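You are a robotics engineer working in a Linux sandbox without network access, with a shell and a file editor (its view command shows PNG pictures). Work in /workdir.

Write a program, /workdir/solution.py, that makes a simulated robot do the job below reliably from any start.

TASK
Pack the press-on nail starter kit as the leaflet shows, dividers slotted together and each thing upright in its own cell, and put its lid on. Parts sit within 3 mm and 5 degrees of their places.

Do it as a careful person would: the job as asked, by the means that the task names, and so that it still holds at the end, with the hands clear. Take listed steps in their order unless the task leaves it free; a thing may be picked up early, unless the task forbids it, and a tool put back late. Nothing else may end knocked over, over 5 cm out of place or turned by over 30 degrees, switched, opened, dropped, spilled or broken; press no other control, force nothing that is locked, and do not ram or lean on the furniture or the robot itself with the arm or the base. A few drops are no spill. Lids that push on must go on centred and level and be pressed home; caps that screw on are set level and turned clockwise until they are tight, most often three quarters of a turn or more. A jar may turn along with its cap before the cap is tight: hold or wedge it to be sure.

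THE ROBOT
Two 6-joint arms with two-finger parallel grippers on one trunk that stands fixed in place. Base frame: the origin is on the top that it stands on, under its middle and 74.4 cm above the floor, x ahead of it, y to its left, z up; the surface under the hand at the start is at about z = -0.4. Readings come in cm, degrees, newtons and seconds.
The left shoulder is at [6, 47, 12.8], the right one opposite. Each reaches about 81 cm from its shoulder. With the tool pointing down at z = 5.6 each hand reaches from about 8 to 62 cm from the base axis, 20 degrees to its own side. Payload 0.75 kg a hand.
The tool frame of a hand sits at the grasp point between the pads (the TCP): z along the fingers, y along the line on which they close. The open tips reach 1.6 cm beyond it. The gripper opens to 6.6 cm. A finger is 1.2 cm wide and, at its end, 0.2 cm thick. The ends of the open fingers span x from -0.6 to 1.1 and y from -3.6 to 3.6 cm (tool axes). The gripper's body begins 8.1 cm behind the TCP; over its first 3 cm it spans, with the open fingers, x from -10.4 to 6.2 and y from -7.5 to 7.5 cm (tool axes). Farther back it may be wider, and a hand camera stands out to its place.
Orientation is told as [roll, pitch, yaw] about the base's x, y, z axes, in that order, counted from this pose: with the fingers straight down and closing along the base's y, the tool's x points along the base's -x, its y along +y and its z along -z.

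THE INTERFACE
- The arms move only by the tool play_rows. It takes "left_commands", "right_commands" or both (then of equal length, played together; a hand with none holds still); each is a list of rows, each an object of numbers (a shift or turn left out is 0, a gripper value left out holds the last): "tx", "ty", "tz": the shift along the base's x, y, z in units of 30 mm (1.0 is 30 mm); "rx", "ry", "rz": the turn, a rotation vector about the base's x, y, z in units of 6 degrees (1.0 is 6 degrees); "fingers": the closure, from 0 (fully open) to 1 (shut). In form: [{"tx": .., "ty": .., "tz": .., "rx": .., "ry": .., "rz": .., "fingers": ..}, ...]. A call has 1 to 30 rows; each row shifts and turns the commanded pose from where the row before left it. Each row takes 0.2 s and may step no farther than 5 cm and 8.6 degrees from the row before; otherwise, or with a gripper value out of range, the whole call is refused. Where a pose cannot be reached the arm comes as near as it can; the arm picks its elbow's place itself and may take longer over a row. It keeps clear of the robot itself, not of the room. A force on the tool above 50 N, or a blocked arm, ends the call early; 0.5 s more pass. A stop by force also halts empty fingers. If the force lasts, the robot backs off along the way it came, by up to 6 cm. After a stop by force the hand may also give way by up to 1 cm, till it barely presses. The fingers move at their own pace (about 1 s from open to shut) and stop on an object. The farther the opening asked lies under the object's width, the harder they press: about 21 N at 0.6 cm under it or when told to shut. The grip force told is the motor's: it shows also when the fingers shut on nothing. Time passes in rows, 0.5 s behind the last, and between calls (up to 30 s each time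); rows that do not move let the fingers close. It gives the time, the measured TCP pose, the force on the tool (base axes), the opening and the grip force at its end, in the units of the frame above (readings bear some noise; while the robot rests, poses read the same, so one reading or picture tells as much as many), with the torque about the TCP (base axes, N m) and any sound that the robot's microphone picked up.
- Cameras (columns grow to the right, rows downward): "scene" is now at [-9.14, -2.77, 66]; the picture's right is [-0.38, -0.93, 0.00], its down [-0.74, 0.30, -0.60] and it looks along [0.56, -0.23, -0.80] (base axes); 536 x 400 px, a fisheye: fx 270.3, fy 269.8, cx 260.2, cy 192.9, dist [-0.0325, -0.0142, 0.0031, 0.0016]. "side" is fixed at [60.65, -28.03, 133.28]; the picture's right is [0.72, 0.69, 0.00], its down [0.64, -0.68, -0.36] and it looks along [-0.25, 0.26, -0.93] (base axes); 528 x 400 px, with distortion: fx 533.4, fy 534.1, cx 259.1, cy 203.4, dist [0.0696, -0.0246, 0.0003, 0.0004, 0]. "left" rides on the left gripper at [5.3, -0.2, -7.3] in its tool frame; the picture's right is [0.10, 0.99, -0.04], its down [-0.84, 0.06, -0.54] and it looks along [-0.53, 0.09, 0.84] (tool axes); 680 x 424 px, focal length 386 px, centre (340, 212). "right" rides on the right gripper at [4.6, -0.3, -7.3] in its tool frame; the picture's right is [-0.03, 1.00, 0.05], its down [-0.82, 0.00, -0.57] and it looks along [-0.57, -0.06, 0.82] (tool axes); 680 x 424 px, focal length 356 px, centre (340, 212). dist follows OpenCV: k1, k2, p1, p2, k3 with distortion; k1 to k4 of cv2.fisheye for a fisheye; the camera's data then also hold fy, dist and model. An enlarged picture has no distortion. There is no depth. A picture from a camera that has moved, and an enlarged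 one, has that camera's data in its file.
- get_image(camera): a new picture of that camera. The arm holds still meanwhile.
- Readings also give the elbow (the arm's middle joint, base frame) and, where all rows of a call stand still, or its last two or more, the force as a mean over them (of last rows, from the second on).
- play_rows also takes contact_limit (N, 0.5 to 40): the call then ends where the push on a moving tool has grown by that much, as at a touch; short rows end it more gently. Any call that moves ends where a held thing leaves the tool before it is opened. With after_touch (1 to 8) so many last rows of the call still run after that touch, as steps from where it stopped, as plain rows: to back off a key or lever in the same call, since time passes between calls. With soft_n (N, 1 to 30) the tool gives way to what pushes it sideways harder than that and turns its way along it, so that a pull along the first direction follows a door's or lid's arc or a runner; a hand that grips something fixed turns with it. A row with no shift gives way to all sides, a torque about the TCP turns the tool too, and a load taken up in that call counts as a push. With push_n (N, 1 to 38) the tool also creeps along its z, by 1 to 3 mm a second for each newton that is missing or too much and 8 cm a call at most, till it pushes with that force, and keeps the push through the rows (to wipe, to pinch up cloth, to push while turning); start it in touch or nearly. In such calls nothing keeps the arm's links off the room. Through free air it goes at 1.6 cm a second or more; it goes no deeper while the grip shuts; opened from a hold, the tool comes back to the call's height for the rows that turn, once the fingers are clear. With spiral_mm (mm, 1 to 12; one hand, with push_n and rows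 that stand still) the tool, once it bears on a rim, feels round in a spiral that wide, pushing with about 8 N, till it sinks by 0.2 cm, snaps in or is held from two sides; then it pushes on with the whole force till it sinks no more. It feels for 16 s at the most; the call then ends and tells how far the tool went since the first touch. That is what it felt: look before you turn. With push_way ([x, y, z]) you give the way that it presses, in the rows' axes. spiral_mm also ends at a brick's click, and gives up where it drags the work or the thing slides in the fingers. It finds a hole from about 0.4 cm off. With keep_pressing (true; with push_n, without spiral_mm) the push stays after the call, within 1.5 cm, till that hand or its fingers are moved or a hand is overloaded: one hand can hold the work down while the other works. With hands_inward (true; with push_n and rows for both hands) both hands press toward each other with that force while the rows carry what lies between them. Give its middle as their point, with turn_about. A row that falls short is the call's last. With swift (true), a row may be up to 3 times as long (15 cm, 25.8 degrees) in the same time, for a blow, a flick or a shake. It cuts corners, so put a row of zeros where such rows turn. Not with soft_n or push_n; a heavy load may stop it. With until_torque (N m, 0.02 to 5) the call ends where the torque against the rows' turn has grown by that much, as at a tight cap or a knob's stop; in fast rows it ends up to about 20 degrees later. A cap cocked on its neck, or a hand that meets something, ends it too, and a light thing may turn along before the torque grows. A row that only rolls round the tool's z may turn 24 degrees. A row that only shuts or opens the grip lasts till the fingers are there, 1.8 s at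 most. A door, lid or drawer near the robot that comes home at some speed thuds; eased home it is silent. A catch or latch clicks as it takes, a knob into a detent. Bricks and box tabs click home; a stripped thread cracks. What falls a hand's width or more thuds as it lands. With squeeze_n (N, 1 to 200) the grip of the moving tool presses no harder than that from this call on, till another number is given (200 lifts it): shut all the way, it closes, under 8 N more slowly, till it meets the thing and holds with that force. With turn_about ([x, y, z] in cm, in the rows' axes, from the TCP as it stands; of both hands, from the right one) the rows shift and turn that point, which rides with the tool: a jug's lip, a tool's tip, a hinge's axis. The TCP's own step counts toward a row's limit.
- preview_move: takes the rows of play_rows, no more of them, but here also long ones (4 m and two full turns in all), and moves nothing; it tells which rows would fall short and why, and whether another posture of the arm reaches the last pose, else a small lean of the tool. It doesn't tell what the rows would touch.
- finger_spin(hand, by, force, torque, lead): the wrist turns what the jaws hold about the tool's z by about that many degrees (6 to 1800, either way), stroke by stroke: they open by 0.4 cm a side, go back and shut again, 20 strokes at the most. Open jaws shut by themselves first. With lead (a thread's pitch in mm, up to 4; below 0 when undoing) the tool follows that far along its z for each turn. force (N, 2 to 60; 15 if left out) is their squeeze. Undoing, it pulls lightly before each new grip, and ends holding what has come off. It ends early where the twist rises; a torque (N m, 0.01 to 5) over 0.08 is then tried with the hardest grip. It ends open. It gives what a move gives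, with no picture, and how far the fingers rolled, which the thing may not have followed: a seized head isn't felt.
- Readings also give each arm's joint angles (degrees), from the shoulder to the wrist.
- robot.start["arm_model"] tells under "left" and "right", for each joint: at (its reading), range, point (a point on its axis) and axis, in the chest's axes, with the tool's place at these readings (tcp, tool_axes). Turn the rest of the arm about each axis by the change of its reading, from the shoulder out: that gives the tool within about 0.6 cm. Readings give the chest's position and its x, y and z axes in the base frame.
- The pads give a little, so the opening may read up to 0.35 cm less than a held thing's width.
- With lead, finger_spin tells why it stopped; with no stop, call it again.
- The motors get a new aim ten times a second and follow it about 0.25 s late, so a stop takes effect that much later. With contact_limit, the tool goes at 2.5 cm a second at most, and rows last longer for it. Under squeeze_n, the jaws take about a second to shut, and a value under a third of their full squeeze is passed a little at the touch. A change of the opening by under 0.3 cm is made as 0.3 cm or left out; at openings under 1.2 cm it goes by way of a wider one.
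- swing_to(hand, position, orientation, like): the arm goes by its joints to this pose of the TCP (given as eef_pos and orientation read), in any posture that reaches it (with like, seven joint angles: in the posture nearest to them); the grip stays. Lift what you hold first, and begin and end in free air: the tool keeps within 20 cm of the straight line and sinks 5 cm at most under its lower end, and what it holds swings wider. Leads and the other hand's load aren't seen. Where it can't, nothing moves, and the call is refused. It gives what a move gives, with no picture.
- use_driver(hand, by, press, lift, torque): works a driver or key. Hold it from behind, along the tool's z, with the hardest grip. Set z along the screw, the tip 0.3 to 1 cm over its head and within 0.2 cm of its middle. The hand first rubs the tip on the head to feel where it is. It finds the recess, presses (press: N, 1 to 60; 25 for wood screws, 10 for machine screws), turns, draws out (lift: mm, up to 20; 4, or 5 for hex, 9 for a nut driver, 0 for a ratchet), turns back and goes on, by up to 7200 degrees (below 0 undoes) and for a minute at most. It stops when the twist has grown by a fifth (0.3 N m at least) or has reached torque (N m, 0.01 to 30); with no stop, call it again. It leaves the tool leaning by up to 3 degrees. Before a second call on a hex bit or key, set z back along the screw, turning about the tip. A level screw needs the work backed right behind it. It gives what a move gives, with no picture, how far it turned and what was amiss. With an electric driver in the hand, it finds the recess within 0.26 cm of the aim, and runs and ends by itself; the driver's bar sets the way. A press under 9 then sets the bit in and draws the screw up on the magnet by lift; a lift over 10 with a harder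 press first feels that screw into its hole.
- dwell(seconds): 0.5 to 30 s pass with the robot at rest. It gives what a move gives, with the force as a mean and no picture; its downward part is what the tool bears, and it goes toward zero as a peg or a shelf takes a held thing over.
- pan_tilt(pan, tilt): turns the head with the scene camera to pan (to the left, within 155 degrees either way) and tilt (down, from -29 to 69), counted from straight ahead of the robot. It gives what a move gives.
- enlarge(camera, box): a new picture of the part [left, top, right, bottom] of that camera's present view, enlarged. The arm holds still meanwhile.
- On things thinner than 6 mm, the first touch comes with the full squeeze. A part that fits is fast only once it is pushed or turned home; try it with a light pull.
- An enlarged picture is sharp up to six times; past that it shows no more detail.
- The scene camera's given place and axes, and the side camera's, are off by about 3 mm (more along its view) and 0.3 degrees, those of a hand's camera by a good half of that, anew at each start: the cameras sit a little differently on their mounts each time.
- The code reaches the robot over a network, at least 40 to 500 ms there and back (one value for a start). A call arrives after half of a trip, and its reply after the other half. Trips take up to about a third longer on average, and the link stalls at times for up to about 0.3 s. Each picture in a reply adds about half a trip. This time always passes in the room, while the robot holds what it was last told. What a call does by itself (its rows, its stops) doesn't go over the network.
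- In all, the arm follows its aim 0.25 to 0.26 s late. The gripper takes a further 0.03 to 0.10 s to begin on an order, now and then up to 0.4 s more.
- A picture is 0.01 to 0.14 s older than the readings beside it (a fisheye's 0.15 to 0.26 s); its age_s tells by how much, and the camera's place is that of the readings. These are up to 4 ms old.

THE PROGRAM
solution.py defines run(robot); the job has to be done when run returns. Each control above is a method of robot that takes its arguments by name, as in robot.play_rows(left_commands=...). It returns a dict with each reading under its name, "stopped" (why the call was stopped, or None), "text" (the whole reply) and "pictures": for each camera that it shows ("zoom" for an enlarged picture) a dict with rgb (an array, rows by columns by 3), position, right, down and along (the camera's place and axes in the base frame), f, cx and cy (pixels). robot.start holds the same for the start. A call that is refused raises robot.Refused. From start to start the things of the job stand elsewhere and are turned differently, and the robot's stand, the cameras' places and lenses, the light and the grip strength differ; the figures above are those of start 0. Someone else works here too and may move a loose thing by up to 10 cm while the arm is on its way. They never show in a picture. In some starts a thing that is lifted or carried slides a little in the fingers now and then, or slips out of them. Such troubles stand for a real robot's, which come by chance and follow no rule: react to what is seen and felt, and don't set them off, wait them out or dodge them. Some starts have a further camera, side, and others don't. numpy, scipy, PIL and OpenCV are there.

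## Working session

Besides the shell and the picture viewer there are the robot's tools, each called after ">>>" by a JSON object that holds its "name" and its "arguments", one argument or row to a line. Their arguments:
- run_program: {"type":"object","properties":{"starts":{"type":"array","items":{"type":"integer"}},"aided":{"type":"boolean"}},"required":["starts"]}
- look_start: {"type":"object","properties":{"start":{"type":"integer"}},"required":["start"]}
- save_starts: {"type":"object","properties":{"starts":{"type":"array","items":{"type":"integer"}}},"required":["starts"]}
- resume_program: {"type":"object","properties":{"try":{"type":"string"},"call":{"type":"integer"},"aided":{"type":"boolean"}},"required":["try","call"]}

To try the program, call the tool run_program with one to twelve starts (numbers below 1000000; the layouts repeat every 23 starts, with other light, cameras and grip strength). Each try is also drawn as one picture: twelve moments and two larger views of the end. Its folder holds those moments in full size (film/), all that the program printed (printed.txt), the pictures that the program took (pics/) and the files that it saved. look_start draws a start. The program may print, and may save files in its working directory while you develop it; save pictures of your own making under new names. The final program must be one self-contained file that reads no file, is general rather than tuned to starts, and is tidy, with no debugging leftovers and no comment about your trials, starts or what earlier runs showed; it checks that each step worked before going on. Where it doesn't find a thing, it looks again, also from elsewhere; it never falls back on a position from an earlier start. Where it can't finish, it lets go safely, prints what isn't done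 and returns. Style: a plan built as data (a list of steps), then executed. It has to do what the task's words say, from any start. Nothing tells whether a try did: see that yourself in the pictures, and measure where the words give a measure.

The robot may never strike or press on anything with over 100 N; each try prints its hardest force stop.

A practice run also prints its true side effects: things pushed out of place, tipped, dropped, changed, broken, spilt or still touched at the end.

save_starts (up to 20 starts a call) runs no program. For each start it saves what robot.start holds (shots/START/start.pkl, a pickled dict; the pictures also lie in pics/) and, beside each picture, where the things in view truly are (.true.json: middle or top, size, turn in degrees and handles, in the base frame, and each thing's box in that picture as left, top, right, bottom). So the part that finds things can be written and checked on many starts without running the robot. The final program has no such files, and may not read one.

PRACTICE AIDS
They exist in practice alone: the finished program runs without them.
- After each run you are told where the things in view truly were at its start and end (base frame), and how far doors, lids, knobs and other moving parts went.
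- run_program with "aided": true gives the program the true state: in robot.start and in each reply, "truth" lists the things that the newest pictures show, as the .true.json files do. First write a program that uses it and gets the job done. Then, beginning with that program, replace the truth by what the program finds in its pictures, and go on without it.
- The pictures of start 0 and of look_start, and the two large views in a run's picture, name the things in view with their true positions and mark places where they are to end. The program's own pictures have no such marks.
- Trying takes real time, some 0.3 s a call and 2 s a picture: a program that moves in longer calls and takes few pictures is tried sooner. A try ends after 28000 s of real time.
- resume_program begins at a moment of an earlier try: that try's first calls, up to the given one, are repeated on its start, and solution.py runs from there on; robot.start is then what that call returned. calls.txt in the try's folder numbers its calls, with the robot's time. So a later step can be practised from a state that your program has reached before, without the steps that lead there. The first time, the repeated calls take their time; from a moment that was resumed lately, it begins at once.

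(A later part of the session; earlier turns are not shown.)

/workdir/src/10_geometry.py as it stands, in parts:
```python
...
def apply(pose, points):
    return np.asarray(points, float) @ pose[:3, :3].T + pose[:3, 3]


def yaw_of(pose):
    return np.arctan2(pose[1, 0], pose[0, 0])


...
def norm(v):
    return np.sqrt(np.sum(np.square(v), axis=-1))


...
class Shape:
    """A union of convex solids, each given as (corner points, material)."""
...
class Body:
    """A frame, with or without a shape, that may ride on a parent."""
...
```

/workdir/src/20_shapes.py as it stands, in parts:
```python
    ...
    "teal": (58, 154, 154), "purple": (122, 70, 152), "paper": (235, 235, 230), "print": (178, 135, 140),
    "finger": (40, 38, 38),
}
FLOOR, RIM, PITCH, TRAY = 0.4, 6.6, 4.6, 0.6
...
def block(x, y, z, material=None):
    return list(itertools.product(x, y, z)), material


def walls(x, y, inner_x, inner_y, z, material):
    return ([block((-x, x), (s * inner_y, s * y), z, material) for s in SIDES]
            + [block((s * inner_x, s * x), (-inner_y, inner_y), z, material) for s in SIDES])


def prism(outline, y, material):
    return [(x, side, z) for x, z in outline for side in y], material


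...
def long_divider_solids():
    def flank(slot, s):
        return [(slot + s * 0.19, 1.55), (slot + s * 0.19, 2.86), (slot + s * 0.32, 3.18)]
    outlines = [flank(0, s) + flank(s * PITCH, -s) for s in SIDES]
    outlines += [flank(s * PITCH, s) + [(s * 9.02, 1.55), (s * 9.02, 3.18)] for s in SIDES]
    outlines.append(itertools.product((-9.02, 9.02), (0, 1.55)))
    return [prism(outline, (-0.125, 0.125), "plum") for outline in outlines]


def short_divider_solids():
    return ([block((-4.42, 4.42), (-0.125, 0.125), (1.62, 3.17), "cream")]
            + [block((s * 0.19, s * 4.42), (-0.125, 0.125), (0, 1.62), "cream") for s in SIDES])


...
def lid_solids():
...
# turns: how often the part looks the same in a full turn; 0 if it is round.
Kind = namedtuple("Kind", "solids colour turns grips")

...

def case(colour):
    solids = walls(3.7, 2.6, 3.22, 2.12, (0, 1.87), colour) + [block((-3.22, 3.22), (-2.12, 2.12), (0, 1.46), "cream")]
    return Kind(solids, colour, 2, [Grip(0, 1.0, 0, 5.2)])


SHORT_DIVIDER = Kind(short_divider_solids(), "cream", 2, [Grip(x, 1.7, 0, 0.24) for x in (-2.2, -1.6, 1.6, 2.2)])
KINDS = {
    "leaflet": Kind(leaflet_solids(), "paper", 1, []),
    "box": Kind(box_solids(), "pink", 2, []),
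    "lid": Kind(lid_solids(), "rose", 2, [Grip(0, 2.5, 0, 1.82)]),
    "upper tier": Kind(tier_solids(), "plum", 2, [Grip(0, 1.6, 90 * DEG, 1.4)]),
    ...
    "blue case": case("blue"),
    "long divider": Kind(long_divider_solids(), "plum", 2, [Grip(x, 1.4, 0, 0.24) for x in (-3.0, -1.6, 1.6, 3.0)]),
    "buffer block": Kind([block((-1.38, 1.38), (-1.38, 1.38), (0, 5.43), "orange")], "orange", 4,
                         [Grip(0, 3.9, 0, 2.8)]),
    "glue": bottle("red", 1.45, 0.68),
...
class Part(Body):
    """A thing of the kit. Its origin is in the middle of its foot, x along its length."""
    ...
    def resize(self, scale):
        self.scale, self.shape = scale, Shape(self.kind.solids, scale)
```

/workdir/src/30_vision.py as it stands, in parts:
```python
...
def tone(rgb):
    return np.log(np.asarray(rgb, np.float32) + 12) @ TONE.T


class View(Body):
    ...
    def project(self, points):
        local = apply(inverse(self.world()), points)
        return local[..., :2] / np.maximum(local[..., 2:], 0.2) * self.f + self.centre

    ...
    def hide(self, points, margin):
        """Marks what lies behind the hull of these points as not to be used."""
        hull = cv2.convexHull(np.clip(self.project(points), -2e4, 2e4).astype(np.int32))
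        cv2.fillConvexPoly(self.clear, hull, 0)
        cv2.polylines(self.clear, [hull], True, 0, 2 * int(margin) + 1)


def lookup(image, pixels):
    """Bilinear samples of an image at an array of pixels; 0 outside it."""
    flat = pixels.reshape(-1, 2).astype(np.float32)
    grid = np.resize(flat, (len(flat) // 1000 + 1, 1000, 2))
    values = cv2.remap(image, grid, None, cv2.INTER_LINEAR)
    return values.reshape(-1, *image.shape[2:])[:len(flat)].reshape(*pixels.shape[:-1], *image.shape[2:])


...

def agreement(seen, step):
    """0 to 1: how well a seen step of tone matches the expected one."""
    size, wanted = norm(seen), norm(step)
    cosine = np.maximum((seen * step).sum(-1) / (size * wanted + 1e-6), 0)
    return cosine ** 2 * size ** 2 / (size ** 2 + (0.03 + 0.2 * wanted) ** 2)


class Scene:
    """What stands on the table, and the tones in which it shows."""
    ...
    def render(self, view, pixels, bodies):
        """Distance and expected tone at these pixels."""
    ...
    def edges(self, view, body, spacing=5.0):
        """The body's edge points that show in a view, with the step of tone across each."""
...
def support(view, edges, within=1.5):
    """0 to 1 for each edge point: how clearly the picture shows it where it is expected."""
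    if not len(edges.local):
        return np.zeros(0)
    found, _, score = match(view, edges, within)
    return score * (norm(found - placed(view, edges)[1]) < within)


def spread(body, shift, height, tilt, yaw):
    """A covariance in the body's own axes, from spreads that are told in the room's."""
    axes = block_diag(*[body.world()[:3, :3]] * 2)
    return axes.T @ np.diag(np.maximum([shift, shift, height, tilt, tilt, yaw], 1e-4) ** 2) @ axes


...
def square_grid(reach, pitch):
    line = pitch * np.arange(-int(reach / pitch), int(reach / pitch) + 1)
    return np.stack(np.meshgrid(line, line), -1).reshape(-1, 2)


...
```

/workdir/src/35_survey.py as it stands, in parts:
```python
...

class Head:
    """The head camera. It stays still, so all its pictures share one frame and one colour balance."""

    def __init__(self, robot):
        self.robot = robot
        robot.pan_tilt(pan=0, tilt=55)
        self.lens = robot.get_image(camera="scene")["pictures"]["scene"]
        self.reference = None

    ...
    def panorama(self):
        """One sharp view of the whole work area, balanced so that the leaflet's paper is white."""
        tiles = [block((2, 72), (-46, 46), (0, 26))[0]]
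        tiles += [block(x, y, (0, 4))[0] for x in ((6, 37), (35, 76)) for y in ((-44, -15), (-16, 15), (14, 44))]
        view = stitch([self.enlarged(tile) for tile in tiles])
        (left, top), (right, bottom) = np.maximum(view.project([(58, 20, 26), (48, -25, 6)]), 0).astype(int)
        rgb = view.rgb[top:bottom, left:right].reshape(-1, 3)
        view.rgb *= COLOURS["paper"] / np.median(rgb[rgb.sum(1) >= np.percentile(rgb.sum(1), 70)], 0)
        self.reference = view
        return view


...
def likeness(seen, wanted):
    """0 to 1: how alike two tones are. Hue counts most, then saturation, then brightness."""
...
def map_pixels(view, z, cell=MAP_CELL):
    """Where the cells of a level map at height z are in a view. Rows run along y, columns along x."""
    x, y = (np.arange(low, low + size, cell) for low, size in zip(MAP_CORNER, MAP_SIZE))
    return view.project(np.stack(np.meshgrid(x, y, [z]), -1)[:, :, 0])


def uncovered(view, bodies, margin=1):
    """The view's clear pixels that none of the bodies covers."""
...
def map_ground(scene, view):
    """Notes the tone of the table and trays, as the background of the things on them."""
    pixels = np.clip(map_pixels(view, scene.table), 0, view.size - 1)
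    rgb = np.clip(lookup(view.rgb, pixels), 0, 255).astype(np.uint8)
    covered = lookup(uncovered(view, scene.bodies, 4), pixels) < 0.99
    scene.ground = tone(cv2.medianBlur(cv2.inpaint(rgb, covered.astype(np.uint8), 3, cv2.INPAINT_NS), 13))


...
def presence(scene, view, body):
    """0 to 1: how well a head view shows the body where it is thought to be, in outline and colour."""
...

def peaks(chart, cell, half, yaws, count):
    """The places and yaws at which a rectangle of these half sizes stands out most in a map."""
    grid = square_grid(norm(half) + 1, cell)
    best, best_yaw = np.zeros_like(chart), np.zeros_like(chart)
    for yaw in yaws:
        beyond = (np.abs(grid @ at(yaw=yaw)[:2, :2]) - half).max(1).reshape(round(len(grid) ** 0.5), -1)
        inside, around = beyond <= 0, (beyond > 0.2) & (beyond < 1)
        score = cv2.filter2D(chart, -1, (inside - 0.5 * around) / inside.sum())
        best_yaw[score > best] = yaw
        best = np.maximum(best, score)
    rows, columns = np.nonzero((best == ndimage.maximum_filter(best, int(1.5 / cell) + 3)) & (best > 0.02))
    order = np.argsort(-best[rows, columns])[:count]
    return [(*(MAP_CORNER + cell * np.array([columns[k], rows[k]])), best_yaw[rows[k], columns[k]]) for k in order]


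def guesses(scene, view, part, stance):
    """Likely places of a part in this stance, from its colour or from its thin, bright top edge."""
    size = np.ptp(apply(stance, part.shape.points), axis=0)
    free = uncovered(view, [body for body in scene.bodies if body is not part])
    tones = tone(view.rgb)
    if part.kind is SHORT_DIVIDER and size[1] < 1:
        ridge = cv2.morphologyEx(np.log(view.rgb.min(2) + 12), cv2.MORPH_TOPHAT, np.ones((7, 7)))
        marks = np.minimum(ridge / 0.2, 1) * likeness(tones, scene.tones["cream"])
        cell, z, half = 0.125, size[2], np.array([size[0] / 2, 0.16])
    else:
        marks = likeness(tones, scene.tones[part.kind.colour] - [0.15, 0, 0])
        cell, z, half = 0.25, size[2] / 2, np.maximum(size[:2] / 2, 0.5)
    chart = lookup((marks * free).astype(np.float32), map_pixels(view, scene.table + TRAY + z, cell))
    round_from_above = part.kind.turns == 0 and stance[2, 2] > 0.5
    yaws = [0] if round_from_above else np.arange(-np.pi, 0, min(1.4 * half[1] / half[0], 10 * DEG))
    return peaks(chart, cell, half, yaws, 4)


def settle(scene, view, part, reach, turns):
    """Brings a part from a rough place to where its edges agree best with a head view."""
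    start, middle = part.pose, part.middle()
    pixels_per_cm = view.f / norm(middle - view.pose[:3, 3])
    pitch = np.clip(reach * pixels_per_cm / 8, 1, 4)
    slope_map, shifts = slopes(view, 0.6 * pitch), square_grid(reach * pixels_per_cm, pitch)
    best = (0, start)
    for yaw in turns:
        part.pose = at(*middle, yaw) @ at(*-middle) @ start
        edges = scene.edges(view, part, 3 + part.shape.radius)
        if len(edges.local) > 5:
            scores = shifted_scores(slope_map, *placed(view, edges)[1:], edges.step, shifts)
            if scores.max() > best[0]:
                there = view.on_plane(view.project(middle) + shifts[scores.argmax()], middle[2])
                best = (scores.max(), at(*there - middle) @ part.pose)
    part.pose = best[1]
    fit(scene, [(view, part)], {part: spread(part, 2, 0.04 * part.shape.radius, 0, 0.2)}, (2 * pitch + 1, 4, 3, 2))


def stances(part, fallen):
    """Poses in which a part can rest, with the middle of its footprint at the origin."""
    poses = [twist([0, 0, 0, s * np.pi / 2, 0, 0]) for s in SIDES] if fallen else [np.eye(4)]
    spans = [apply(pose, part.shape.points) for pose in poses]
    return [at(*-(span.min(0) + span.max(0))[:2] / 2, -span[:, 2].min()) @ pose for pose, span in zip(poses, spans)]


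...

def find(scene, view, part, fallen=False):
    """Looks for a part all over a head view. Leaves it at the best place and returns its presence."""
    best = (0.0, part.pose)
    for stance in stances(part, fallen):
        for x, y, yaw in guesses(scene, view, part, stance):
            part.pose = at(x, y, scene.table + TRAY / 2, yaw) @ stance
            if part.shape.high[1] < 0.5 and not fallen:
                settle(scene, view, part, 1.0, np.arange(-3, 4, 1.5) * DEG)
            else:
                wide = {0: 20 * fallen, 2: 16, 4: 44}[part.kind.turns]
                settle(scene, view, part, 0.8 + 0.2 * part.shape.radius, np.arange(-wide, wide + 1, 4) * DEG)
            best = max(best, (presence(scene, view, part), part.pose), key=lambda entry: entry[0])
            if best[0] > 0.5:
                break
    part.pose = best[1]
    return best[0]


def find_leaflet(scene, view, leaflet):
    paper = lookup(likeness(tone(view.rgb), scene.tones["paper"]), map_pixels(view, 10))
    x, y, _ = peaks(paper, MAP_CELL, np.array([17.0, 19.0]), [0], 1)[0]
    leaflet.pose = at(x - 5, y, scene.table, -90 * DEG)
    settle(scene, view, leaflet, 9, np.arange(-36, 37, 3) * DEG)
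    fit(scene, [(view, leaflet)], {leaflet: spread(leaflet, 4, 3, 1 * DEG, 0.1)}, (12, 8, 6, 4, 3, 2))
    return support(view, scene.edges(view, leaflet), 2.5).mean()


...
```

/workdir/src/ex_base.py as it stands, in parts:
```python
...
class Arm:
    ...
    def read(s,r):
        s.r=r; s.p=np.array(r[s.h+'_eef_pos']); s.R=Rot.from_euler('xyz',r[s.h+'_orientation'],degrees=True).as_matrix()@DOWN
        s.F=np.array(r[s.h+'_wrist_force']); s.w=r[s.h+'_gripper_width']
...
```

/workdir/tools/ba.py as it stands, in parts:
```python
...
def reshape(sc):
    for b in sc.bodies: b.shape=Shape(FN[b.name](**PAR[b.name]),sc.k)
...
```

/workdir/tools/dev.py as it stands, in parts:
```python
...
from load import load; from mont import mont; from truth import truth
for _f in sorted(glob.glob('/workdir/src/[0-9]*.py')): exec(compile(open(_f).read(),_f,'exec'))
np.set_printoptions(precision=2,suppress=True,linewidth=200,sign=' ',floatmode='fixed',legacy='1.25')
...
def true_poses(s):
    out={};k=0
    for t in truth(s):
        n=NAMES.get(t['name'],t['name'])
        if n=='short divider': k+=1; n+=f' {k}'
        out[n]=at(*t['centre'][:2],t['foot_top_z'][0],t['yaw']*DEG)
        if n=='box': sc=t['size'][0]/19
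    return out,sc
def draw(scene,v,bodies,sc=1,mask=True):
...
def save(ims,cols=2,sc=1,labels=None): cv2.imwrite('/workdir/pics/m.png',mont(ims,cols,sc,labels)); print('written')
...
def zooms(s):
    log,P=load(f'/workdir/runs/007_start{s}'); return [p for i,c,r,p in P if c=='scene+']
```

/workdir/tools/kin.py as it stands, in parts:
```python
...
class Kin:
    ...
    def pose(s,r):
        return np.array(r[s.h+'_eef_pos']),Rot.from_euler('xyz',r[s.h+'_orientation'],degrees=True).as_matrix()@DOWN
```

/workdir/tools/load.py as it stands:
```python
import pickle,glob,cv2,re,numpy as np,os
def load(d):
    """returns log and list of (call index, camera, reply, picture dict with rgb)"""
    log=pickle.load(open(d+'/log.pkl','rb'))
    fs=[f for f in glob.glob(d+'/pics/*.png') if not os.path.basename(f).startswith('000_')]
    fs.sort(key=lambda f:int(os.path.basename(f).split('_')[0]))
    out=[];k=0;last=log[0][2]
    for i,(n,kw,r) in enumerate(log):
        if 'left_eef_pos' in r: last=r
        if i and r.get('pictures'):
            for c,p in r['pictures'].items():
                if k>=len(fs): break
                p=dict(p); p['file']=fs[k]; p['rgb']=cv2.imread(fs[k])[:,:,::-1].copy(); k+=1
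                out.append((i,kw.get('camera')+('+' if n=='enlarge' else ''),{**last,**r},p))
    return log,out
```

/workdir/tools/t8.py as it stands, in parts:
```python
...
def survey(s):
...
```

View /workdir/pics/m.png

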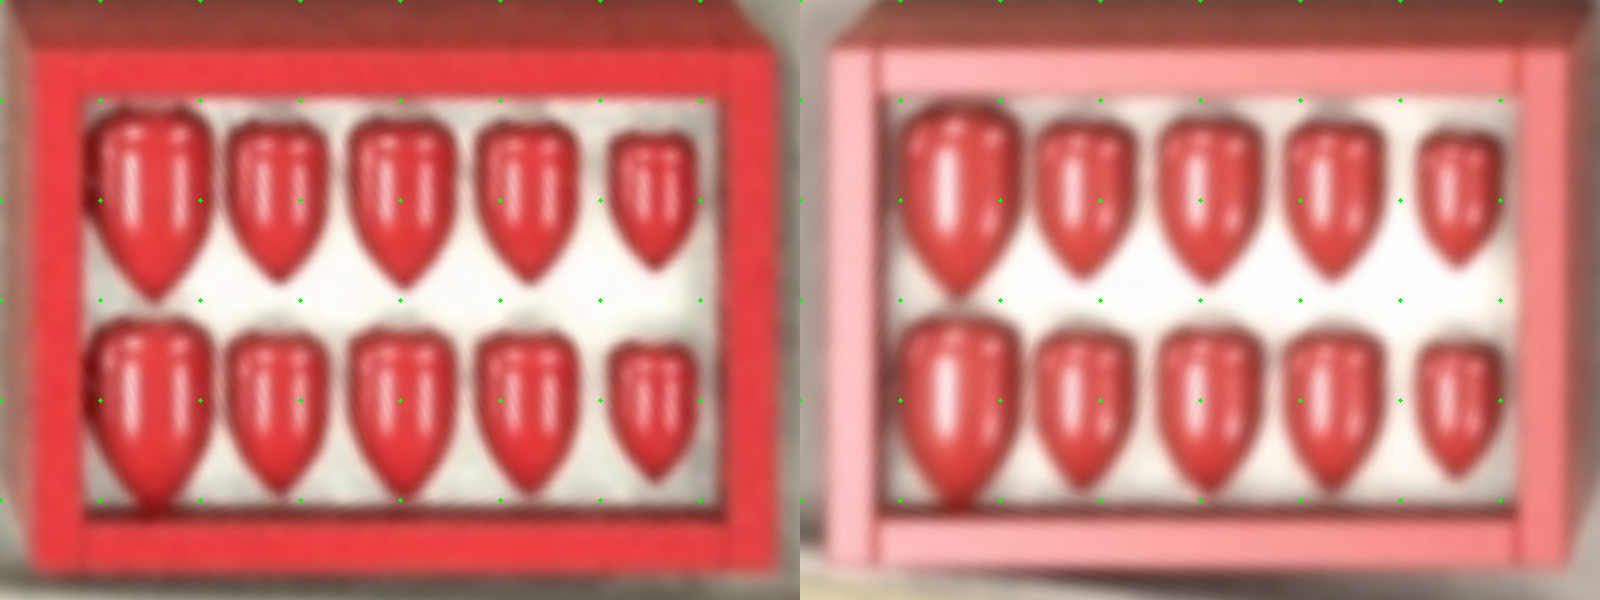

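```bash
cd /workdir && cat > tools/ed.py <<'E'
import glob
def sub(old,new,count=1):
    hits=[f for f in sorted(glob.glob('/workdir/src/[0-9]*.py')) if old in open(f).read()]
    assert len(hits)==1,(hits,old[:80])
    s=open(hits[0]).read(); assert count==0 or s.count(old)==count,(s.count(old),old[:80])
    open(hits[0],'w').write(s.replace(old,new))
def redef(head,new):
    """replaces the def/class starting with head (with its indentation) by new"""
    hits=[f for f in sorted(glob.glob('/workdir/src/[0-9]*.py')) if '\n'+head in open(f).read()]
    assert len(hits)==1,(hits,head)
    L=open(hits[0]).read().split('\n'); I=[k for k,l in enumerate(L) if l.startswith(head)]; assert len(I)==1,head; i=I[0]; ind=len(head)-len(head.lstrip()); j=i+1
    while j<len(L) and (not L[j].strip() or len(L[j])-len(L[j].lstrip())>ind): j+=1
    e=j
    while not L[j-1].strip(): j-=1
    if new.strip(): L[i:j]=new.strip('\n').split('\n')
    else: L[i:e]=[]
    open(hits[0],'w').write('\n'.join(L).rstrip('\n')+'\n')
E
python3 - <<'E'
import sys; sys.path.insert(0,'tools')
from ed import *
redef('def case(','''
def case(colour):
    solids = walls(3.7, 2.6, 3.2, 2.1, (0, 1.87), colour) + [block((-3.2, 3.2), (-2.1, 2.1), (0, 1.46), "cream")]
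    nail = [(0.65, 1), (1, 0.65), (0.92, -0.15), (0.52, -0.66), (0.05, -1)]
    for (x, size), y in itertools.product(zip(np.arange(-2, 3) * 1.25, (1, 0.83, 0.87, 0.83, 0.71)), (-1.04, 1.04)):
        outline = [(x + s * u * 0.62 * size, y + v * size) for u, v in nail for s in SIDES]
        solids.append(([(*spot, z) for spot in outline for z in (1.46, 1.55)], colour))
    return Kind(solids, colour, 1, [Grip(0, 1.0, 0, 5.2)])
''')
sub('Kind(lid_solids(), "rose"','Kind(lid_solids(), "ribbon"')
sub('(1.62, 3.17), "cream")','(1.62, 3.17), "card")'); sub('(0, 1.62), "cream")','(0, 1.62), "card")'); sub('Kind(short_divider_solids(), "cream"','Kind(short_divider_solids(), "card"')
sub('prism(outline, (-0.125, 0.125), "plum")','prism(outline, (-0.125, 0.125), "wine")'); sub('Kind(long_divider_solids(), "plum"','Kind(long_divider_solids(), "wine"')
sub('    "finger": (40, 38, 38),','    "card": (228, 225, 214), "wine": (125, 78, 104), "finger": (40, 38, 38),')
redef('def agreement(','''
def agreement(seen, step):
    """0 to 1: how well a seen step of tone matches the expected one, whose brightness is a bit uncertain."""
    light = np.clip(seen[..., 0], step[..., 0] - 0.08, step[..., 0] + 0.08)
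    size, wanted = norm(seen), np.sqrt(light ** 2 + step[..., 1] ** 2 + step[..., 2] ** 2)
    along = seen[..., 0] * light + seen[..., 1] * step[..., 1] + seen[..., 2] * step[..., 2]
    return (np.maximum(along, 0) / (wanted + 1e-6)) ** 2 / (size ** 2 + (0.03 + 0.2 * wanted) ** 2)
''')
redef('def peaks(','''
def peaks(chart, cell, half, yaws, count):
    """The places and yaws at which a rectangle of these half sizes stands out most in a map."""
    grid = square_grid(norm(half) + 2.5, cell)
    side = round(len(grid) ** 0.5)
    best, best_yaw = np.zeros_like(chart), np.zeros_like(chart)
    for yaw in yaws:
        ahead, aside = (np.abs(grid @ at(yaw=yaw)[:2, :2]) - half).T.reshape(2, side, side)
        inside = (ahead <= 0) & (aside <= 0)
        around = ((ahead > 0) & (ahead < 2.5) & (aside <= 0)) | ((ahead <= 0) & (aside > 0.2) & (aside < 0.5))
        score = cv2.filter2D(chart, -1, (inside - 0.6 * around) / inside.sum())
        best_yaw[score > best] = yaw
        best = np.maximum(best, score)
    found = []
    while len(found) < count and best.max() > 0.01:
        row, column = np.unravel_index(best.argmax(), best.shape)
        found.append((*(MAP_CORNER + cell * np.array([column, row])), best_yaw[row, column]))
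        cv2.ellipse(best, ((float(column), float(row)), (1.4 * half + 1.2) / cell, float(found[-1][2] / DEG)), 0, -1)
    return found
''')
sub('''        marks = np.minimum(ridge / 0.2, 1) * likeness(tones, scene.tones["cream"])
        cell, z, half = 0.125, size[2], np.array([size[0] / 2, 0.16])''','''        marks = np.minimum(ridge / 0.12, 1) * np.sqrt(likeness(tones, scene.tones["card"]))
        cell, z, half, count = 0.125, size[2], np.array([size[0] / 2, 0.16]), 14''')
sub("cell, z, half = 0.25, size[2] / 2, np.maximum(size[:2] / 2, 0.5)","cell, z, half, count = 0.25, size[2] / 2, np.maximum(size[:2] / 2, 0.5), 3")
sub("yaws, 4)","yaws, count)")
sub("pitch = np.clip(reach * pixels_per_cm / 8, 1, 4)","pitch = max(reach * pixels_per_cm / 8, 1)")
sub("(2 * pitch + 1, 4, 3, 2))","np.linspace(2 * pitch + 1, 2, 4))")
redef('def find(','''
def find(scene, view, part, fallen=False):
    """Looks for a part all over a head view. Leaves it at the best place and returns its presence."""
    if part.shape.high[1] < 0.5 and not fallen:
        turns = np.arange(-4.5, 5, 1.5)
    elif part.kind.turns == 0:
        turns = np.arange(0, 360 if fallen else 1, 10)
    else:
        turns = np.arange(0, 360 / part.kind.turns, 6 if part.shape.radius > 6 else 10)
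    best = (0.0, part.pose)
    for stance in stances(part, fallen):
        for x, y, yaw in guesses(scene, view, part, stance):
            if best[0] < 0.5:
                part.pose = at(x, y, scene.table + TRAY / 2, yaw) @ stance
                settle(scene, view, part, 0.8 + 0.25 * part.shape.radius, turns * DEG)
                best = max(best, (presence(scene, view, part), part.pose), key=lambda entry: entry[0])
    part.pose = best[1]
    return best[0]
''')
sub('''        self.reference = view
''','''        self.reference = copy.deepcopy(view)
        for solid in STANDS.solids:
            view.hide(solid, 2)
''')
sub('''class Head:''','''# The plates and turrets of the arms, and the foot and post of the head camera.
STANDS = Shape([block((-18, 17), (s * 35.5, s * 58), (-0.5, 0.5)) for s in SIDES]
               + [block((-2, 14), (s * 39, s * 55), (0, 16)) for s in SIDES]
               + [block((-5, 5), (-5, 5), (-0.5, 2)), block((-3, 3), (-3, 3), (0, 45))])


class Head:''')
E
python3 tools/t8.py
```

```text
2 0.953 0.951 t 10.3 [ 15  53  62  71   6  22  55  28   5  45  44  51  48  51  52  71  64  59] ['glitter']
     {'glue': array([12.01, -1.83]), 'red case': array([ 19.44,  15.64])} [  7  53  67  75   8  21  56  28   6  47  46  54  48  48  54  71  68  60]
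3 0.932 0.927 t 11.3 [ 24  40  70  64   6  21  41  48   6  57  47  26  47  47  36  60  69  68] ['blue case', 'glue', 'base coat']
     {'short divider 2': array([-0.02, -1.19]), 'glue': array([11.49, -3.76]), 'red case': array([ 25.64,  10.05])} [ 12  38  72  68   5  20  40  50   7  57  44  27  48  47  34  52  72  63]
4 0.942 0.942 t 11.3 [ 77  55  66  69  37   5  48  77  38  51  41  36  45  43  59  67  64  56] ['base coat']
     {} [ 62  53  68  68  37   4  47  76  38  49  41  35  47  41  56  65  71  62]
7 0.942 0.940 t 10.5 [ 80  50  72  62  28   4  50  51  41  39  41  42   2  42  45  58  60  63] ['glitter']
     {'top coat': array([ -3.38, -61.61])} [ 72  51  72  64  26   4  50  55  42  38  41  38   3  42  44  59  64  64]
9 0.942 0.933 t 12.6 [ 26  43  12  63   4   4  50  26  34  41  49  52   5  51  46  67  76  33] ['red case', 'glitter', 'short divider 3']
     {'upper tier': array([ 0.42,  0.47]), 'short divider 2': array([ -2.55, -11.63]), 'short divider 3': array([-0.05, -0.53]), 'lid': array([ 31.92,  13.99]), 'glue': array([-27.91,  -4.92]), 'top coat': array([ 2.48,  0.49]), 'red case': array([ 26.44,   6.92])} [ 14  41  12  67   6   4  49  25  42  41  49  50   6  51  45  55  77  32]
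10 0.958 0.962 t 11.8 [ 18  54  72  69   4  22  42  60   7  35  38  43  46  48  41  74  67  48] ['glitter']
     {'glue': array([10.98, -5.30]), 'red case': array([ 24.53,  24.58])} [  7  54  75  70   5  21  42  62   6  33  38  45  46  45  42  74  70  54]
11 0.926 0.922 t 10.6 [ 14  40  68  50  25   4  47  33  29  36  51  31   3  41  50  50  60  63] ['base coat']
     {'long divider': array([ 0.98, -4.13]), 'short divider 1': array([-0.15,  0.35]), 'top coat': array([ 33.90, -13.93])} [  6  37  70  52  25   4  47  33  30  37  49  30   3  43  49  52  49  56]
12 0.947 0.944 t 11.4 [ 79  31  66  55   6   4  54  70   1  34  44  46  24  46  60  51  55  39] ['glue', 'oil']
     {'short divider 1': array([-0.33, -2.04]), 'glue': array([-10.89, -24.63]), 'top coat': array([-10.63, -29.45]), 'red case': array([ 20.62,  23.20])} [ 63  32  69  60   6   4  54  71   1  33  45  44  16  45  62  51  51  37]
13 0.995 0.985 t 14.8 [ 79  43  12  58   5   5  45  54   8  43  39  48  47  32  34  64  63  42] ['glue', 'top coat', 'remover']
     {'upper tier': array([ 0.02,  0.44]), 'short divider 2': array([ -1.82, -11.81]), 'lid': array([-6.48,  0.90]), 'glue': array([ -8.03, -37.33]), 'top coat': array([ 0.61,  0.21]), 'red case': array([ 25.27,   6.57])} [ 68  44  15  59   5   3  46  49   9  42  38  51  52  31  36  54  59  43]
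15 0.984 0.997 t 15.9 [ 24  29  11   8   4   4  13  42  33  46  46  48  39  42  50  65  35  30] ['upper tier', 'long divider', 'top coat', 'short divider 2']
     {'long divider': array([ 29.94, -40.58]), 'short divider 1': array([ 4.76, -1.31]), 'upper tier': array([  5.02,  45.26]), 'short divider 2': array([ -1.04, -12.21]), 'lid': array([-9.60,  3.21]), 'top coat': array([ 0.32,  0.35]), 'red case': array([ 23.10, -25.20])} [ 14  27  11   9   4   3  13  41  31  44  44  50  42  39  56  55  35  30]
16 0.963 0.976 t 15.3 [ 83  18  10   6  42   5   5  61  53  47  47  42  39  46  52  45  35  35] ['oil', 'short divider 1']
     {'box': array([-10.27, -22.27]), 'long divider': array([ 11.82, -50.83]), 'short divider 1': array([ 0.28, -1.42]), 'upper tier': array([-12.40,  53.86]), 'short divider 2': array([ -5.12, -12.52]), 'short divider 3': array([-4.02, -2.22]), 'lid': array([16.75, -0.37]), 'top coat': array([-18.00, -29.72])} [ 69  17  10   7  40   4   5  62  52  48  44  45  46  46  55  36  48  52]
written
```

```bash
cd /workdir && cat > tools/t11.py <<'E'
from dev import *
ims=[]
for s,n in((2,'red case'),(9,'lid'),(16,'box'),(2,'leaflet')):
    H=Head.__new__(Head); z=zooms(s); H.enlarged=lambda t:z.pop(0); v=H.panorama(); S=Scene(); map_ground(S,v); T,sc=true_poses(s); p=Part(n,sc if n!='leaflet' else 1)
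    if n=='leaflet':
        paper = lookup(likeness(tone(v.rgb), S.tones["paper"]), map_pixels(v, 10)); print(peaks(paper, MAP_CELL, np.array([17.0, 19.0]), [0], 1)); continue
    print(s,n,T[n][:3,3],yaw_of(T[n])/DEG)
    for x,y,yaw in guesses(S,v,p,np.eye(4)):
        p.pose=at(x,y,-.2,yaw); settle(S,v,p,0.8 + 0.25 * p.shape.radius,np.arange(0,360/p.kind.turns,6)*DEG); print('  ',np.array([x,y,yaw/DEG]),p.pose[:3,3],round(yaw_of(p.pose)/DEG),round(presence(S,v,p),2))
E
python3 tools/t11.py
```

```text
2 red case [19.60 -1.70  0.20] 101.0
   [  40.00   14.50 -120.00] [39.42 13.77 -0.20] 13 0.07
   [  42.50   16.25 -180.00] [41.46 16.33 -0.20] 132 0.05
   [ 39.75  17.50 -60.00] [39.74 16.65 -0.20] -77 0.06
9 lid [ 13.70 -24.90  -0.10] 84.0
   [ 44.50 -11.50 -90.00] [ 44.98 -10.60  -0.09] 77 0.1
   [ 20.75 -29.00 -10.00] [ 23.47 -26.35  -0.56] 85 0.11
   [ 48.75 -17.75 -40.00] [ 44.17 -13.28  -0.02] 77 0.13
16 box [ 38.00 -13.80   0.00] -81.0
   [ 28.75 -37.00 -90.00] [ 26.96 -35.91   0.28] -93 0.18
   [  32.50  -32.25 -180.00] [ 35.51 -33.74  -0.19] -164 0.06
   [  25.25  -32.25 -180.00] [ 27.03 -31.28   0.99] -179 0.08
[(73.5, -2.0, 0.0)]
```

```bash
cd /workdir && python3 - <<'E'
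import sys; sys.path.insert(0,'tools')
from ed import *
redef('def peaks(','''
def patch_score(chart, cell, half, yaw):
    """How much a rectangle of these half sizes stands out at each place of a map."""
    grid = square_grid(norm(half) + 2.5, cell)
    side = round(len(grid) ** 0.5)
    ahead, aside = (np.abs(grid @ at(yaw=yaw)[:2, :2]) - half).T.reshape(2, side, side)
    inside = (ahead <= 0) & (aside <= 0)
    around = ((ahead > 0) & (ahead < 2.5) & (aside <= 0)) | ((ahead <= 0) & (aside > 0.2) & (aside < 0.5))
    return cv2.filter2D(chart, -1, (inside - 0.6 * around) / inside.sum(), borderType=cv2.BORDER_CONSTANT)


def pattern_score(scene, view, chart, cell, z, body):
    """How much each place of a map of tones at height z looks like the body does where it is now."""
    grid = square_grid(1.3 * body.shape.radius, cell) + body.pose[:2, 3]
    side = round(len(grid) ** 0.5)
    depth, wanted = scene.render(view, view.project(np.c_[grid, np.full(len(grid), z)]), [body])
    weight = (np.isfinite(depth) / np.isfinite(depth).sum()).reshape(side, side)
    wanted_mean = weight.ravel() @ wanted
    wanted = cv2.GaussianBlur((wanted - wanted_mean).reshape(side, side, 3) * (weight > 0)[..., None], (0, 0), 0.7)
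    mean = cv2.filter2D(chart, -1, weight)
    variance = cv2.filter2D(norm(chart) ** 2, -1, weight) - norm(mean) ** 2
    shared = sum(cv2.filter2D(chart[..., k], -1, weight * wanted[..., k]) for k in range(3))
    return 2 * shared / (variance + np.sum(weight * norm(wanted) ** 2)) * likeness(mean, wanted_mean) ** 0.15
''')
redef('def guesses(','''
def guesses(scene, view, part, stance, yaws):
    """Likely poses of a part in this stance, best first: by its pattern, colour or thin bright top."""
    size = np.ptp(apply(stance, part.shape.points), axis=0)
    half, tones = np.maximum(size[:2] / 2, 0.5), tone(view.rgb)
    free = uncovered(view, [body for body in scene.bodies if body is not part])
    if len(set(part.shape.materials)) > 1:
        cell, z, count = part.shape.radius / 18, scene.table + 0.7 * size[2], 4
        pixels = map_pixels(view, z, cell)
        chart = lookup(cv2.GaussianBlur(tones, (0, 0), 6 * cell), pixels)
        samples = [Body(at(40, 0, scene.table, yaw) @ stance, part.shape) for yaw in yaws]
        scores = (pattern_score(scene, view, chart, cell, z, sample) * lookup(free, pixels) for sample in samples)
    else:
        marks = likeness(tones, scene.tones[part.shape.materials[0]] - [0.15, 0, 0])
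        cell, z, count = 0.25, scene.table + TRAY + size[2] / 2, 4
        if part.kind is SHORT_DIVIDER and size[1] < 1:
            ridge = cv2.morphologyEx(np.log(view.rgb.min(2) + 12), cv2.MORPH_TOPHAT, np.ones((7, 7)))
            marks = np.minimum(ridge / 0.12, 1) * np.sqrt(marks)
            cell, z, count, half[1] = 0.125, z + size[2] / 2, 14, 0.16
        chart = lookup((marks * free).astype(np.float32), map_pixels(view, z, cell))
        scores = (patch_score(chart, cell, half, yaw) for yaw in yaws)
    best = best_yaw = 0
    for yaw, score in zip(yaws, scores):
        best, best_yaw = np.maximum(best, score), np.where(score > best, yaw, best_yaw)
    for _ in range(count):
        row, column = np.unravel_index(best.argmax(), best.shape)
        yaw = float(best_yaw[row, column])
        yield at(*(MAP_CORNER + cell * np.array([column, row])), scene.table + TRAY / 2, yaw) @ stance
        cv2.ellipse(best, ((float(column), float(row)), 2.4 * half / cell, yaw / DEG), 0, -1)
''')
redef('def find(','''
def find(scene, view, part, fallen=False):
    """Looks for a part all over a head view. Leaves it at the best place and returns its presence."""
    thin = part.shape.high[1] < 0.5 and not fallen
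    turns = {0: 1, 4: 2}.get(part.kind.turns, 1) if fallen else part.kind.turns
    step = (3 if thin else 10) * DEG
    yaws = np.arange(-np.pi, 2 * np.pi / turns - np.pi, step) if turns else [0]
    trials = step * np.arange(-5, 5, 0.5) if part.kind.turns == 4 else step * np.arange(-1.5, 2, 0.5)
    best = (0.0, part.pose)
    for stance in stances(part, fallen):
        for part.pose in guesses(scene, view, part, stance, yaws):
            settle(scene, view, part, 1.2 + 0.1 * part.shape.radius, trials if turns else [0])
            best = max(best, (presence(scene, view, part), part.pose), key=lambda entry: entry[0])
            if best[0] > 0.5:
                break
    part.pose = best[1]
    return best[0]
''')
redef('def find_leaflet(','''
def find_leaflet(scene, view, leaflet):
    leaflet.pose = next(guesses(scene, view, leaflet, np.eye(4), np.arange(-135, -44, 5) * DEG))
    settle(scene, view, leaflet, 6, np.arange(-10, 11, 2.5) * DEG)
    fit(scene, [(view, leaflet)], {leaflet: spread(leaflet, 4, 3, 0.5 * DEG, 0.1)}, (12, 8, 6, 4, 3, 2))
    return support(view, scene.edges(view, leaflet), 2.5).mean()
''')
import re
s=open('src/20_shapes.py').read()
s=s.replace('"solids colour turns grips"','"solids turns grips"').replace('Kind(solids, colour, ','Kind(solids, ')
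s=re.sub(r'(Kind\(\w+\(\)), "\w+"',r'\1',s).replace('''"orange")], "orange", 4,
                         [Grip''','''"orange")], 4, [Grip''')
open('src/20_shapes.py','w').write(s)
E
python3 tools/t8.py
```

```text
2 0.953 0.951 t 13.4 [ 80  53  62  71   5  36  55  37  56  48  45  54  51  52  52  58  71  64] ['glitter']
     {'red case': array([ 51.84,  31.41])} [ 69  53  68  74   4  37  57  34  50  45  44  50  50  46  54  59  71  68]
3 0.932 0.973 t 13.6 [ 74  23  69  63   0  29  34  34  37  48  39  19  44  42  36  70  53  69] ['red case', 'base coat']
     {'box': array([-0.29,  0.65]), 'long divider': array([ 0.19,  0.46]), 'short divider 1': array([ 0.15,  0.96]), 'red case': array([ 20.61,   3.01])} [ 72  20  34  26   0  29  32  38  38  42  36  19  33  41  34  63  47  69]
4 0.942 0.942 t 13.7 [  8  55  66  69  37   2  48  77  38  49  42  36  45  42  59  64  67  56] ['blue case', 'base coat']
     {} [  2  53  68  69  37   2  47  76  35  50  40  38  46  42  57  71  65  62]
7 0.942 0.940 t 15.5 [ 80  49  72  62  36   2  50  51  41  42  41  41  52  43  47  58  61  19] ['glitter', 'short divider 3']
     {'short divider 2': array([  1.23, -11.41])} [ 72  51  72  64  37   1  50  56  43  44  39  40  53  41  42  59  64  16]
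9 0.942 0.950 t 15.2 [ 77   7  58  63   1   2  47  25  37  40  48  50  50  48  46  75  64  59] ['red case', 'blue case', 'glitter']
     {'box': array([ 41.00, -46.68]), 'upper tier': array([ 0.45,  0.54]), 'lid': array([ 0.64,  0.38]), 'red case': array([25.88, -8.70])} [ 67   7  51  49   1   1  45  27  37  40  47  52  49  45  42  78  65  55]
10 0.958 0.962 t 15.1 [ 74  53  72  69   3  48  43  48  45  35  36  48  48  46  43  69  74  49] ['glitter']
     {'red case': array([ 22.35,  21.16])} [ 71  54  75  70   1  47  42  51  45  35  34  48  47  45  42  71  74  54]
11 0.926 0.966 t 17.0 [ 71   1  62  45  20   1  41  28  25  35  39  21  47  42  41  66  61  40] ['base coat', 'short divider 3']
     {'box': array([ 19.04, -50.16]), 'long divider': array([ 1.06, -4.18]), 'short divider 2': array([ 0.89, -9.02])} [ 61   1  33  23  19   1  40  25  24  31  33  21  47  38  42  55  52  26]
12 0.947 0.976 t 16.3 [ 37   8  65  54   2   2  43  56  44   6  37  37  42  45  50  50  55  36] ['red case']
     {'box': array([28.46, -5.00]), 'short divider 1': array([-0.23, -1.31]), 'upper tier': array([-0.08,  0.42]), 'lid': array([-0.06,  0.36]), 'oil': array([ 17.45,  15.38]), 'red case': array([  7.88,  10.32])} [ 21   9  35  34   2   2  44  56  43   5  36  37  41  45  56  50  54  38]
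13 0.995 0.985 t 16.2 [ 13  42  59  61   2   2  45  53  30  43  38  52  50  32  35  44  33  33] ['red case', 'remover']
     {'short divider 1': array([ -4.44, -13.08]), 'upper tier': array([ 0.03,  0.54]), 'short divider 2': array([ 18.33, -13.88]), 'short divider 3': array([ -9.04, -12.28]), 'lid': array([-0.19,  0.49]), 'red case': array([26.76, -0.71])} [  2  43  60  61   1   2  45  50  29  42  37  52  50  32  35  43  33  29]
15 0.984 0.997 t 18.6 [ 16  27  14  48   1   3  48  43  33  44  44  50  45  42  51  67  58  66] ['red case']
     {'upper tier': array([ 0.14, -0.63]), 'lid': array([ 14.53,   9.54]), 'red case': array([27.85, -6.59])} [  3  26  17  52   0   3  46  41  33  45  45  50  42  41  53  67  58  56]
16 0.963 0.960 t 16.8 [ 13  31  72  73  42   2  52  65  54  47  44  46  49  47  58  67  66  76] ['oil']
     {} [  4  32  71  73  42   1  52  65  54  47  44  51  48  47  58  61  65  73]
written
```

```bash
cd /workdir && cat > tools/t11.py <<'E'
from dev import *
ims=[]
for a in sys.argv[1:]:
    s,n=a.split(':'); s=int(s)
    H=Head.__new__(Head); z=zooms(s); H.enlarged=lambda t:z.pop(0); v=H.panorama(); S=Scene(); map_ground(S,v); T,sc=true_poses(s); p=Part(n,sc if n!='leaflet' else 1)
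    if n in T: print(s,n,T[n][:3,3],yaw_of(T[n])/DEG); p.pose=T[n]; settle(S,v,p,1.5,[0]); print(presence(S,v,p))
    for g in guesses(S,v,p,np.eye(4),np.arange(-135,-44,5)*DEG if n=='leaflet' else np.arange(0,360/p.kind.turns,10)*DEG): print('   ',g[:3,3],round(yaw_of(g)/DEG))
    size=np.ptp(p.shape.points,axis=0); cell,z=p.shape.radius/18,S.table+.7*size[2]; chart=lookup(cv2.GaussianBlur(tone(v.rgb),(0,0),6*cell),map_pixels(v,z,cell))
    m=pattern_score(S,v,chart,cell,z,Body(at(40,0,-.5,yaw_of(T.get(n,T['box']))),p.shape)); print(m.max(),m.min())
    ims+=[cv2.resize(x,(296,416)) for x in(np.clip(np.exp(chart@np.linalg.inv(TONE).T)-12,0,255).astype('u1')[:,:,::-1],cv2.applyColorMap((np.clip(m,0,1)*255).astype('u1'),2))]
save(ims,6)
E
python3 tools/t11.py "2:red case" 9:box 4:leaflet
```

```text
2 red case [19.60 -1.70  0.20] 101.0
0.0
    [32.99  0.30 -0.20] 20
    [34.22 -6.30 -0.20] -20
    [31.28  3.72 -0.20] 20
    [41.30  3.23 -0.20] -20
0.8757893131796872 -0.2676026171111523
9 box [29.60 -2.60 -0.70] -106.0
0.43919522
    [ 69.66 -52.00  -0.20] 90
    [35.71 51.61 -0.20] 90
    [ 42.73 -36.78  -0.20] 90
    [29.27 51.61 -0.20] 90
0.5430276259230753 -0.7095336049358079
    [73.48 38.11 -0.20] -85
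    [ 73.48 -49.23  -0.20] -85
    [ 36.04 -45.07  -0.20] -50
    [ 16.64 -36.75  -0.20] -50
0.032002805547613096 -0.7299838036737517
written
```

View /workdir/pics/m.png

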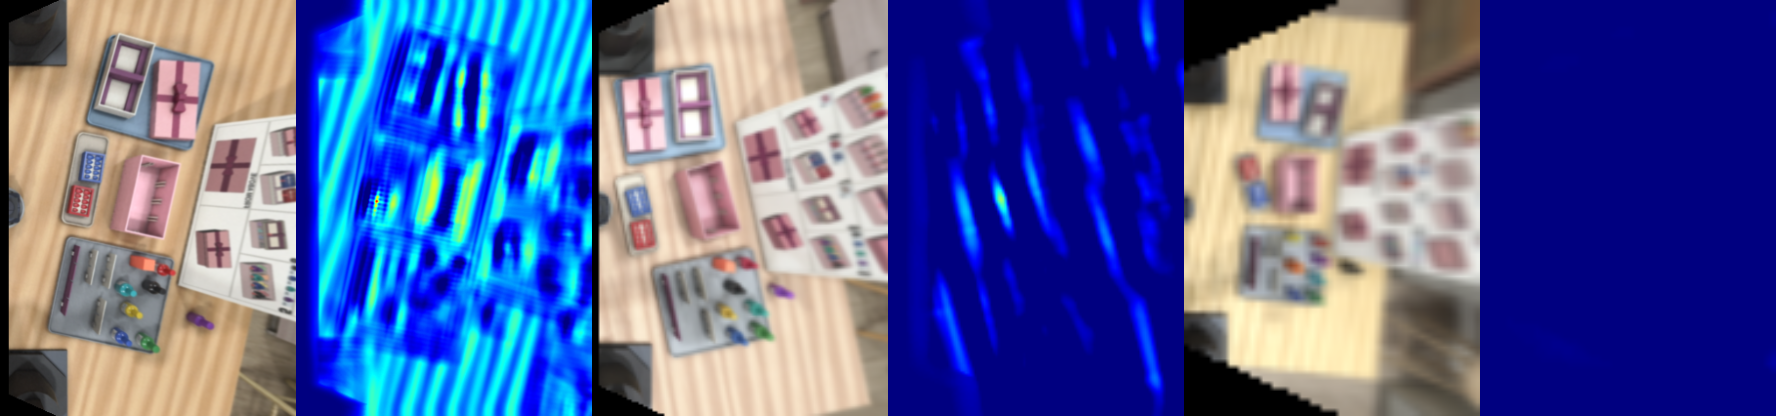

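```bash
cd /workdir && python3 - <<'E'
import sys; sys.path.insert(0,'tools')
from ed import *
sub("block((-3, 3), (-3, 3), (0, 45))])","prism([(-3, 0), (3, 0), (-5, 50), (-10, 50)], (-3, 3), None)])")
sub("    mean = cv2.filter2D(chart, -1, weight)\n","    wanted -= np.tensordot(weight, wanted)\n    mean = cv2.filter2D(chart, -1, weight)\n")
E
python3 tools/t8.py
```

```text
2 0.953 0.951 t 13.7 [ 80  53  62  71  50  41  57  37  57  45  45  52  50  50  54  58  72  66] ['glitter']
     {} [ 69  53  68  75  49  41  57  34  52  48  45  55  50  49  53  59  70  68]
3 0.932 0.927 t 14.5 [ 74  37  70  64  54  43  41  48  46  56  47  24  46  49  37  73  68  59] ['base coat']
     {'short divider 3': array([-0.41, -1.35])} [ 72  36  72  67  53  43  40  45  46  56  44  26  47  47  34  69  63  61]
4 0.942 0.942 t 14.6 [ 77  55  66  69  38  50  49  77  38  49  42  36  45  42  59  64  67  56] ['base coat']
     {} [ 62  53  68  69  38  50  48  76  35  50  40  37  46  42  57  72  65  62]
7 0.942 0.940 t 14.8 [ 80  49  72  62  36  42  50  49  42  39  43  39  50  43  46  58  61  66] ['glitter']
     {} [ 72  51  72  64  35  42  50  56  42  37  40  40  49  42  46  59  64  66]
9 0.942 0.933 t 13.3 [ 77  44  58  63  44  43  50  29  37  41  50  49  52  50  46  74  75  63] ['glitter']
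     {'upper tier': array([ 0.42,  0.48]), 'lid': array([ 0.57,  0.33])} [ 67  44  64  66  44  43  48  29  37  41  49  51  53  49  46  74  75  64]
10 0.958 0.962 t 14.3 [ 74  54  72  69  47  48  42  60  38  35  38  50  46  47  42  69  74  51] ['glitter']
     {'short divider 2': array([  1.46, -11.33])} [ 71  53  75  70  47  48  42  66  38  35  37  48  48  44  41  70  74  49]
11 0.926 0.923 t 14.2 [ 71  40  67  50  25  34  46  33  29  37  42  31  47  43  50  50  63  64] ['base coat']
     {} [ 62  37  69  52  25  34  44  34  29  37  43  32  48  43  46  52  55  56]
12 0.947 0.944 t 13.8 [ 79  31  66  55  46  51  54  70  52  32  41  42  45  46  59  51  55  39] ['oil']
     {'short divider 1': array([-0.35, -2.03])} [ 63  31  70  60  46  51  54  71  46  32  39  42  42  45  59  51  52  37]
13 0.995 0.985 t 15.4 [ 79  42  58  61  46  45  45  57  30  43  38  52  50  33  35  48  64  30] ['remover', 'short divider 3']
     {'short divider 1': array([ 4.67, -0.76]), 'upper tier': array([ 0.02,  0.48]), 'short divider 2': array([ -1.83, -11.76]), 'lid': array([-0.18,  0.43])} [ 67  44  61  61  45  45  45  53  30  42  37  51  50  31  35  48  53  31]
15 0.984 0.997 t 15.6 [ 78  29  33  48  41  37  50  43  35  46  44  50  45  41  48  63  58  66] []
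     {'upper tier': array([ 0.14, -0.62]), 'lid': array([ 0.34, -0.59]), 'red case': array([-0.16, -0.41])} [ 68  27  35  52  39  37  48  41  33  47  45  49  44  40  54  63  59  58]
16 0.963 0.960 t 13.3 [ 82  31  72  73  42  55  52  65  50  49  42  46  48  48  57  67  64  75] ['oil']
     {} [ 69  32  71  73  42  54  52  65  55  46  40  53  51  46  58  61  64  73]
written
```

```bash
cd /workdir && cat > tools/t12.py <<'E'
from t8 import *
ims=[]
for s in map(int,sys.argv[1:]):
    S,v,o=survey(s); T,sc=true_poses(s); c=v.project(np.mean([T[f'short divider {k}'][:3,3] for k in(1,2,3)],0)).astype(int)*2
    ims.append(draw(S,v,S.bodies[-3:],2)[c[1]-180:c[1]+220,c[0]-270:c[0]+430])
save(ims,2)
E
python3 tools/t12.py 3 10 12 13
```

```text
written
```

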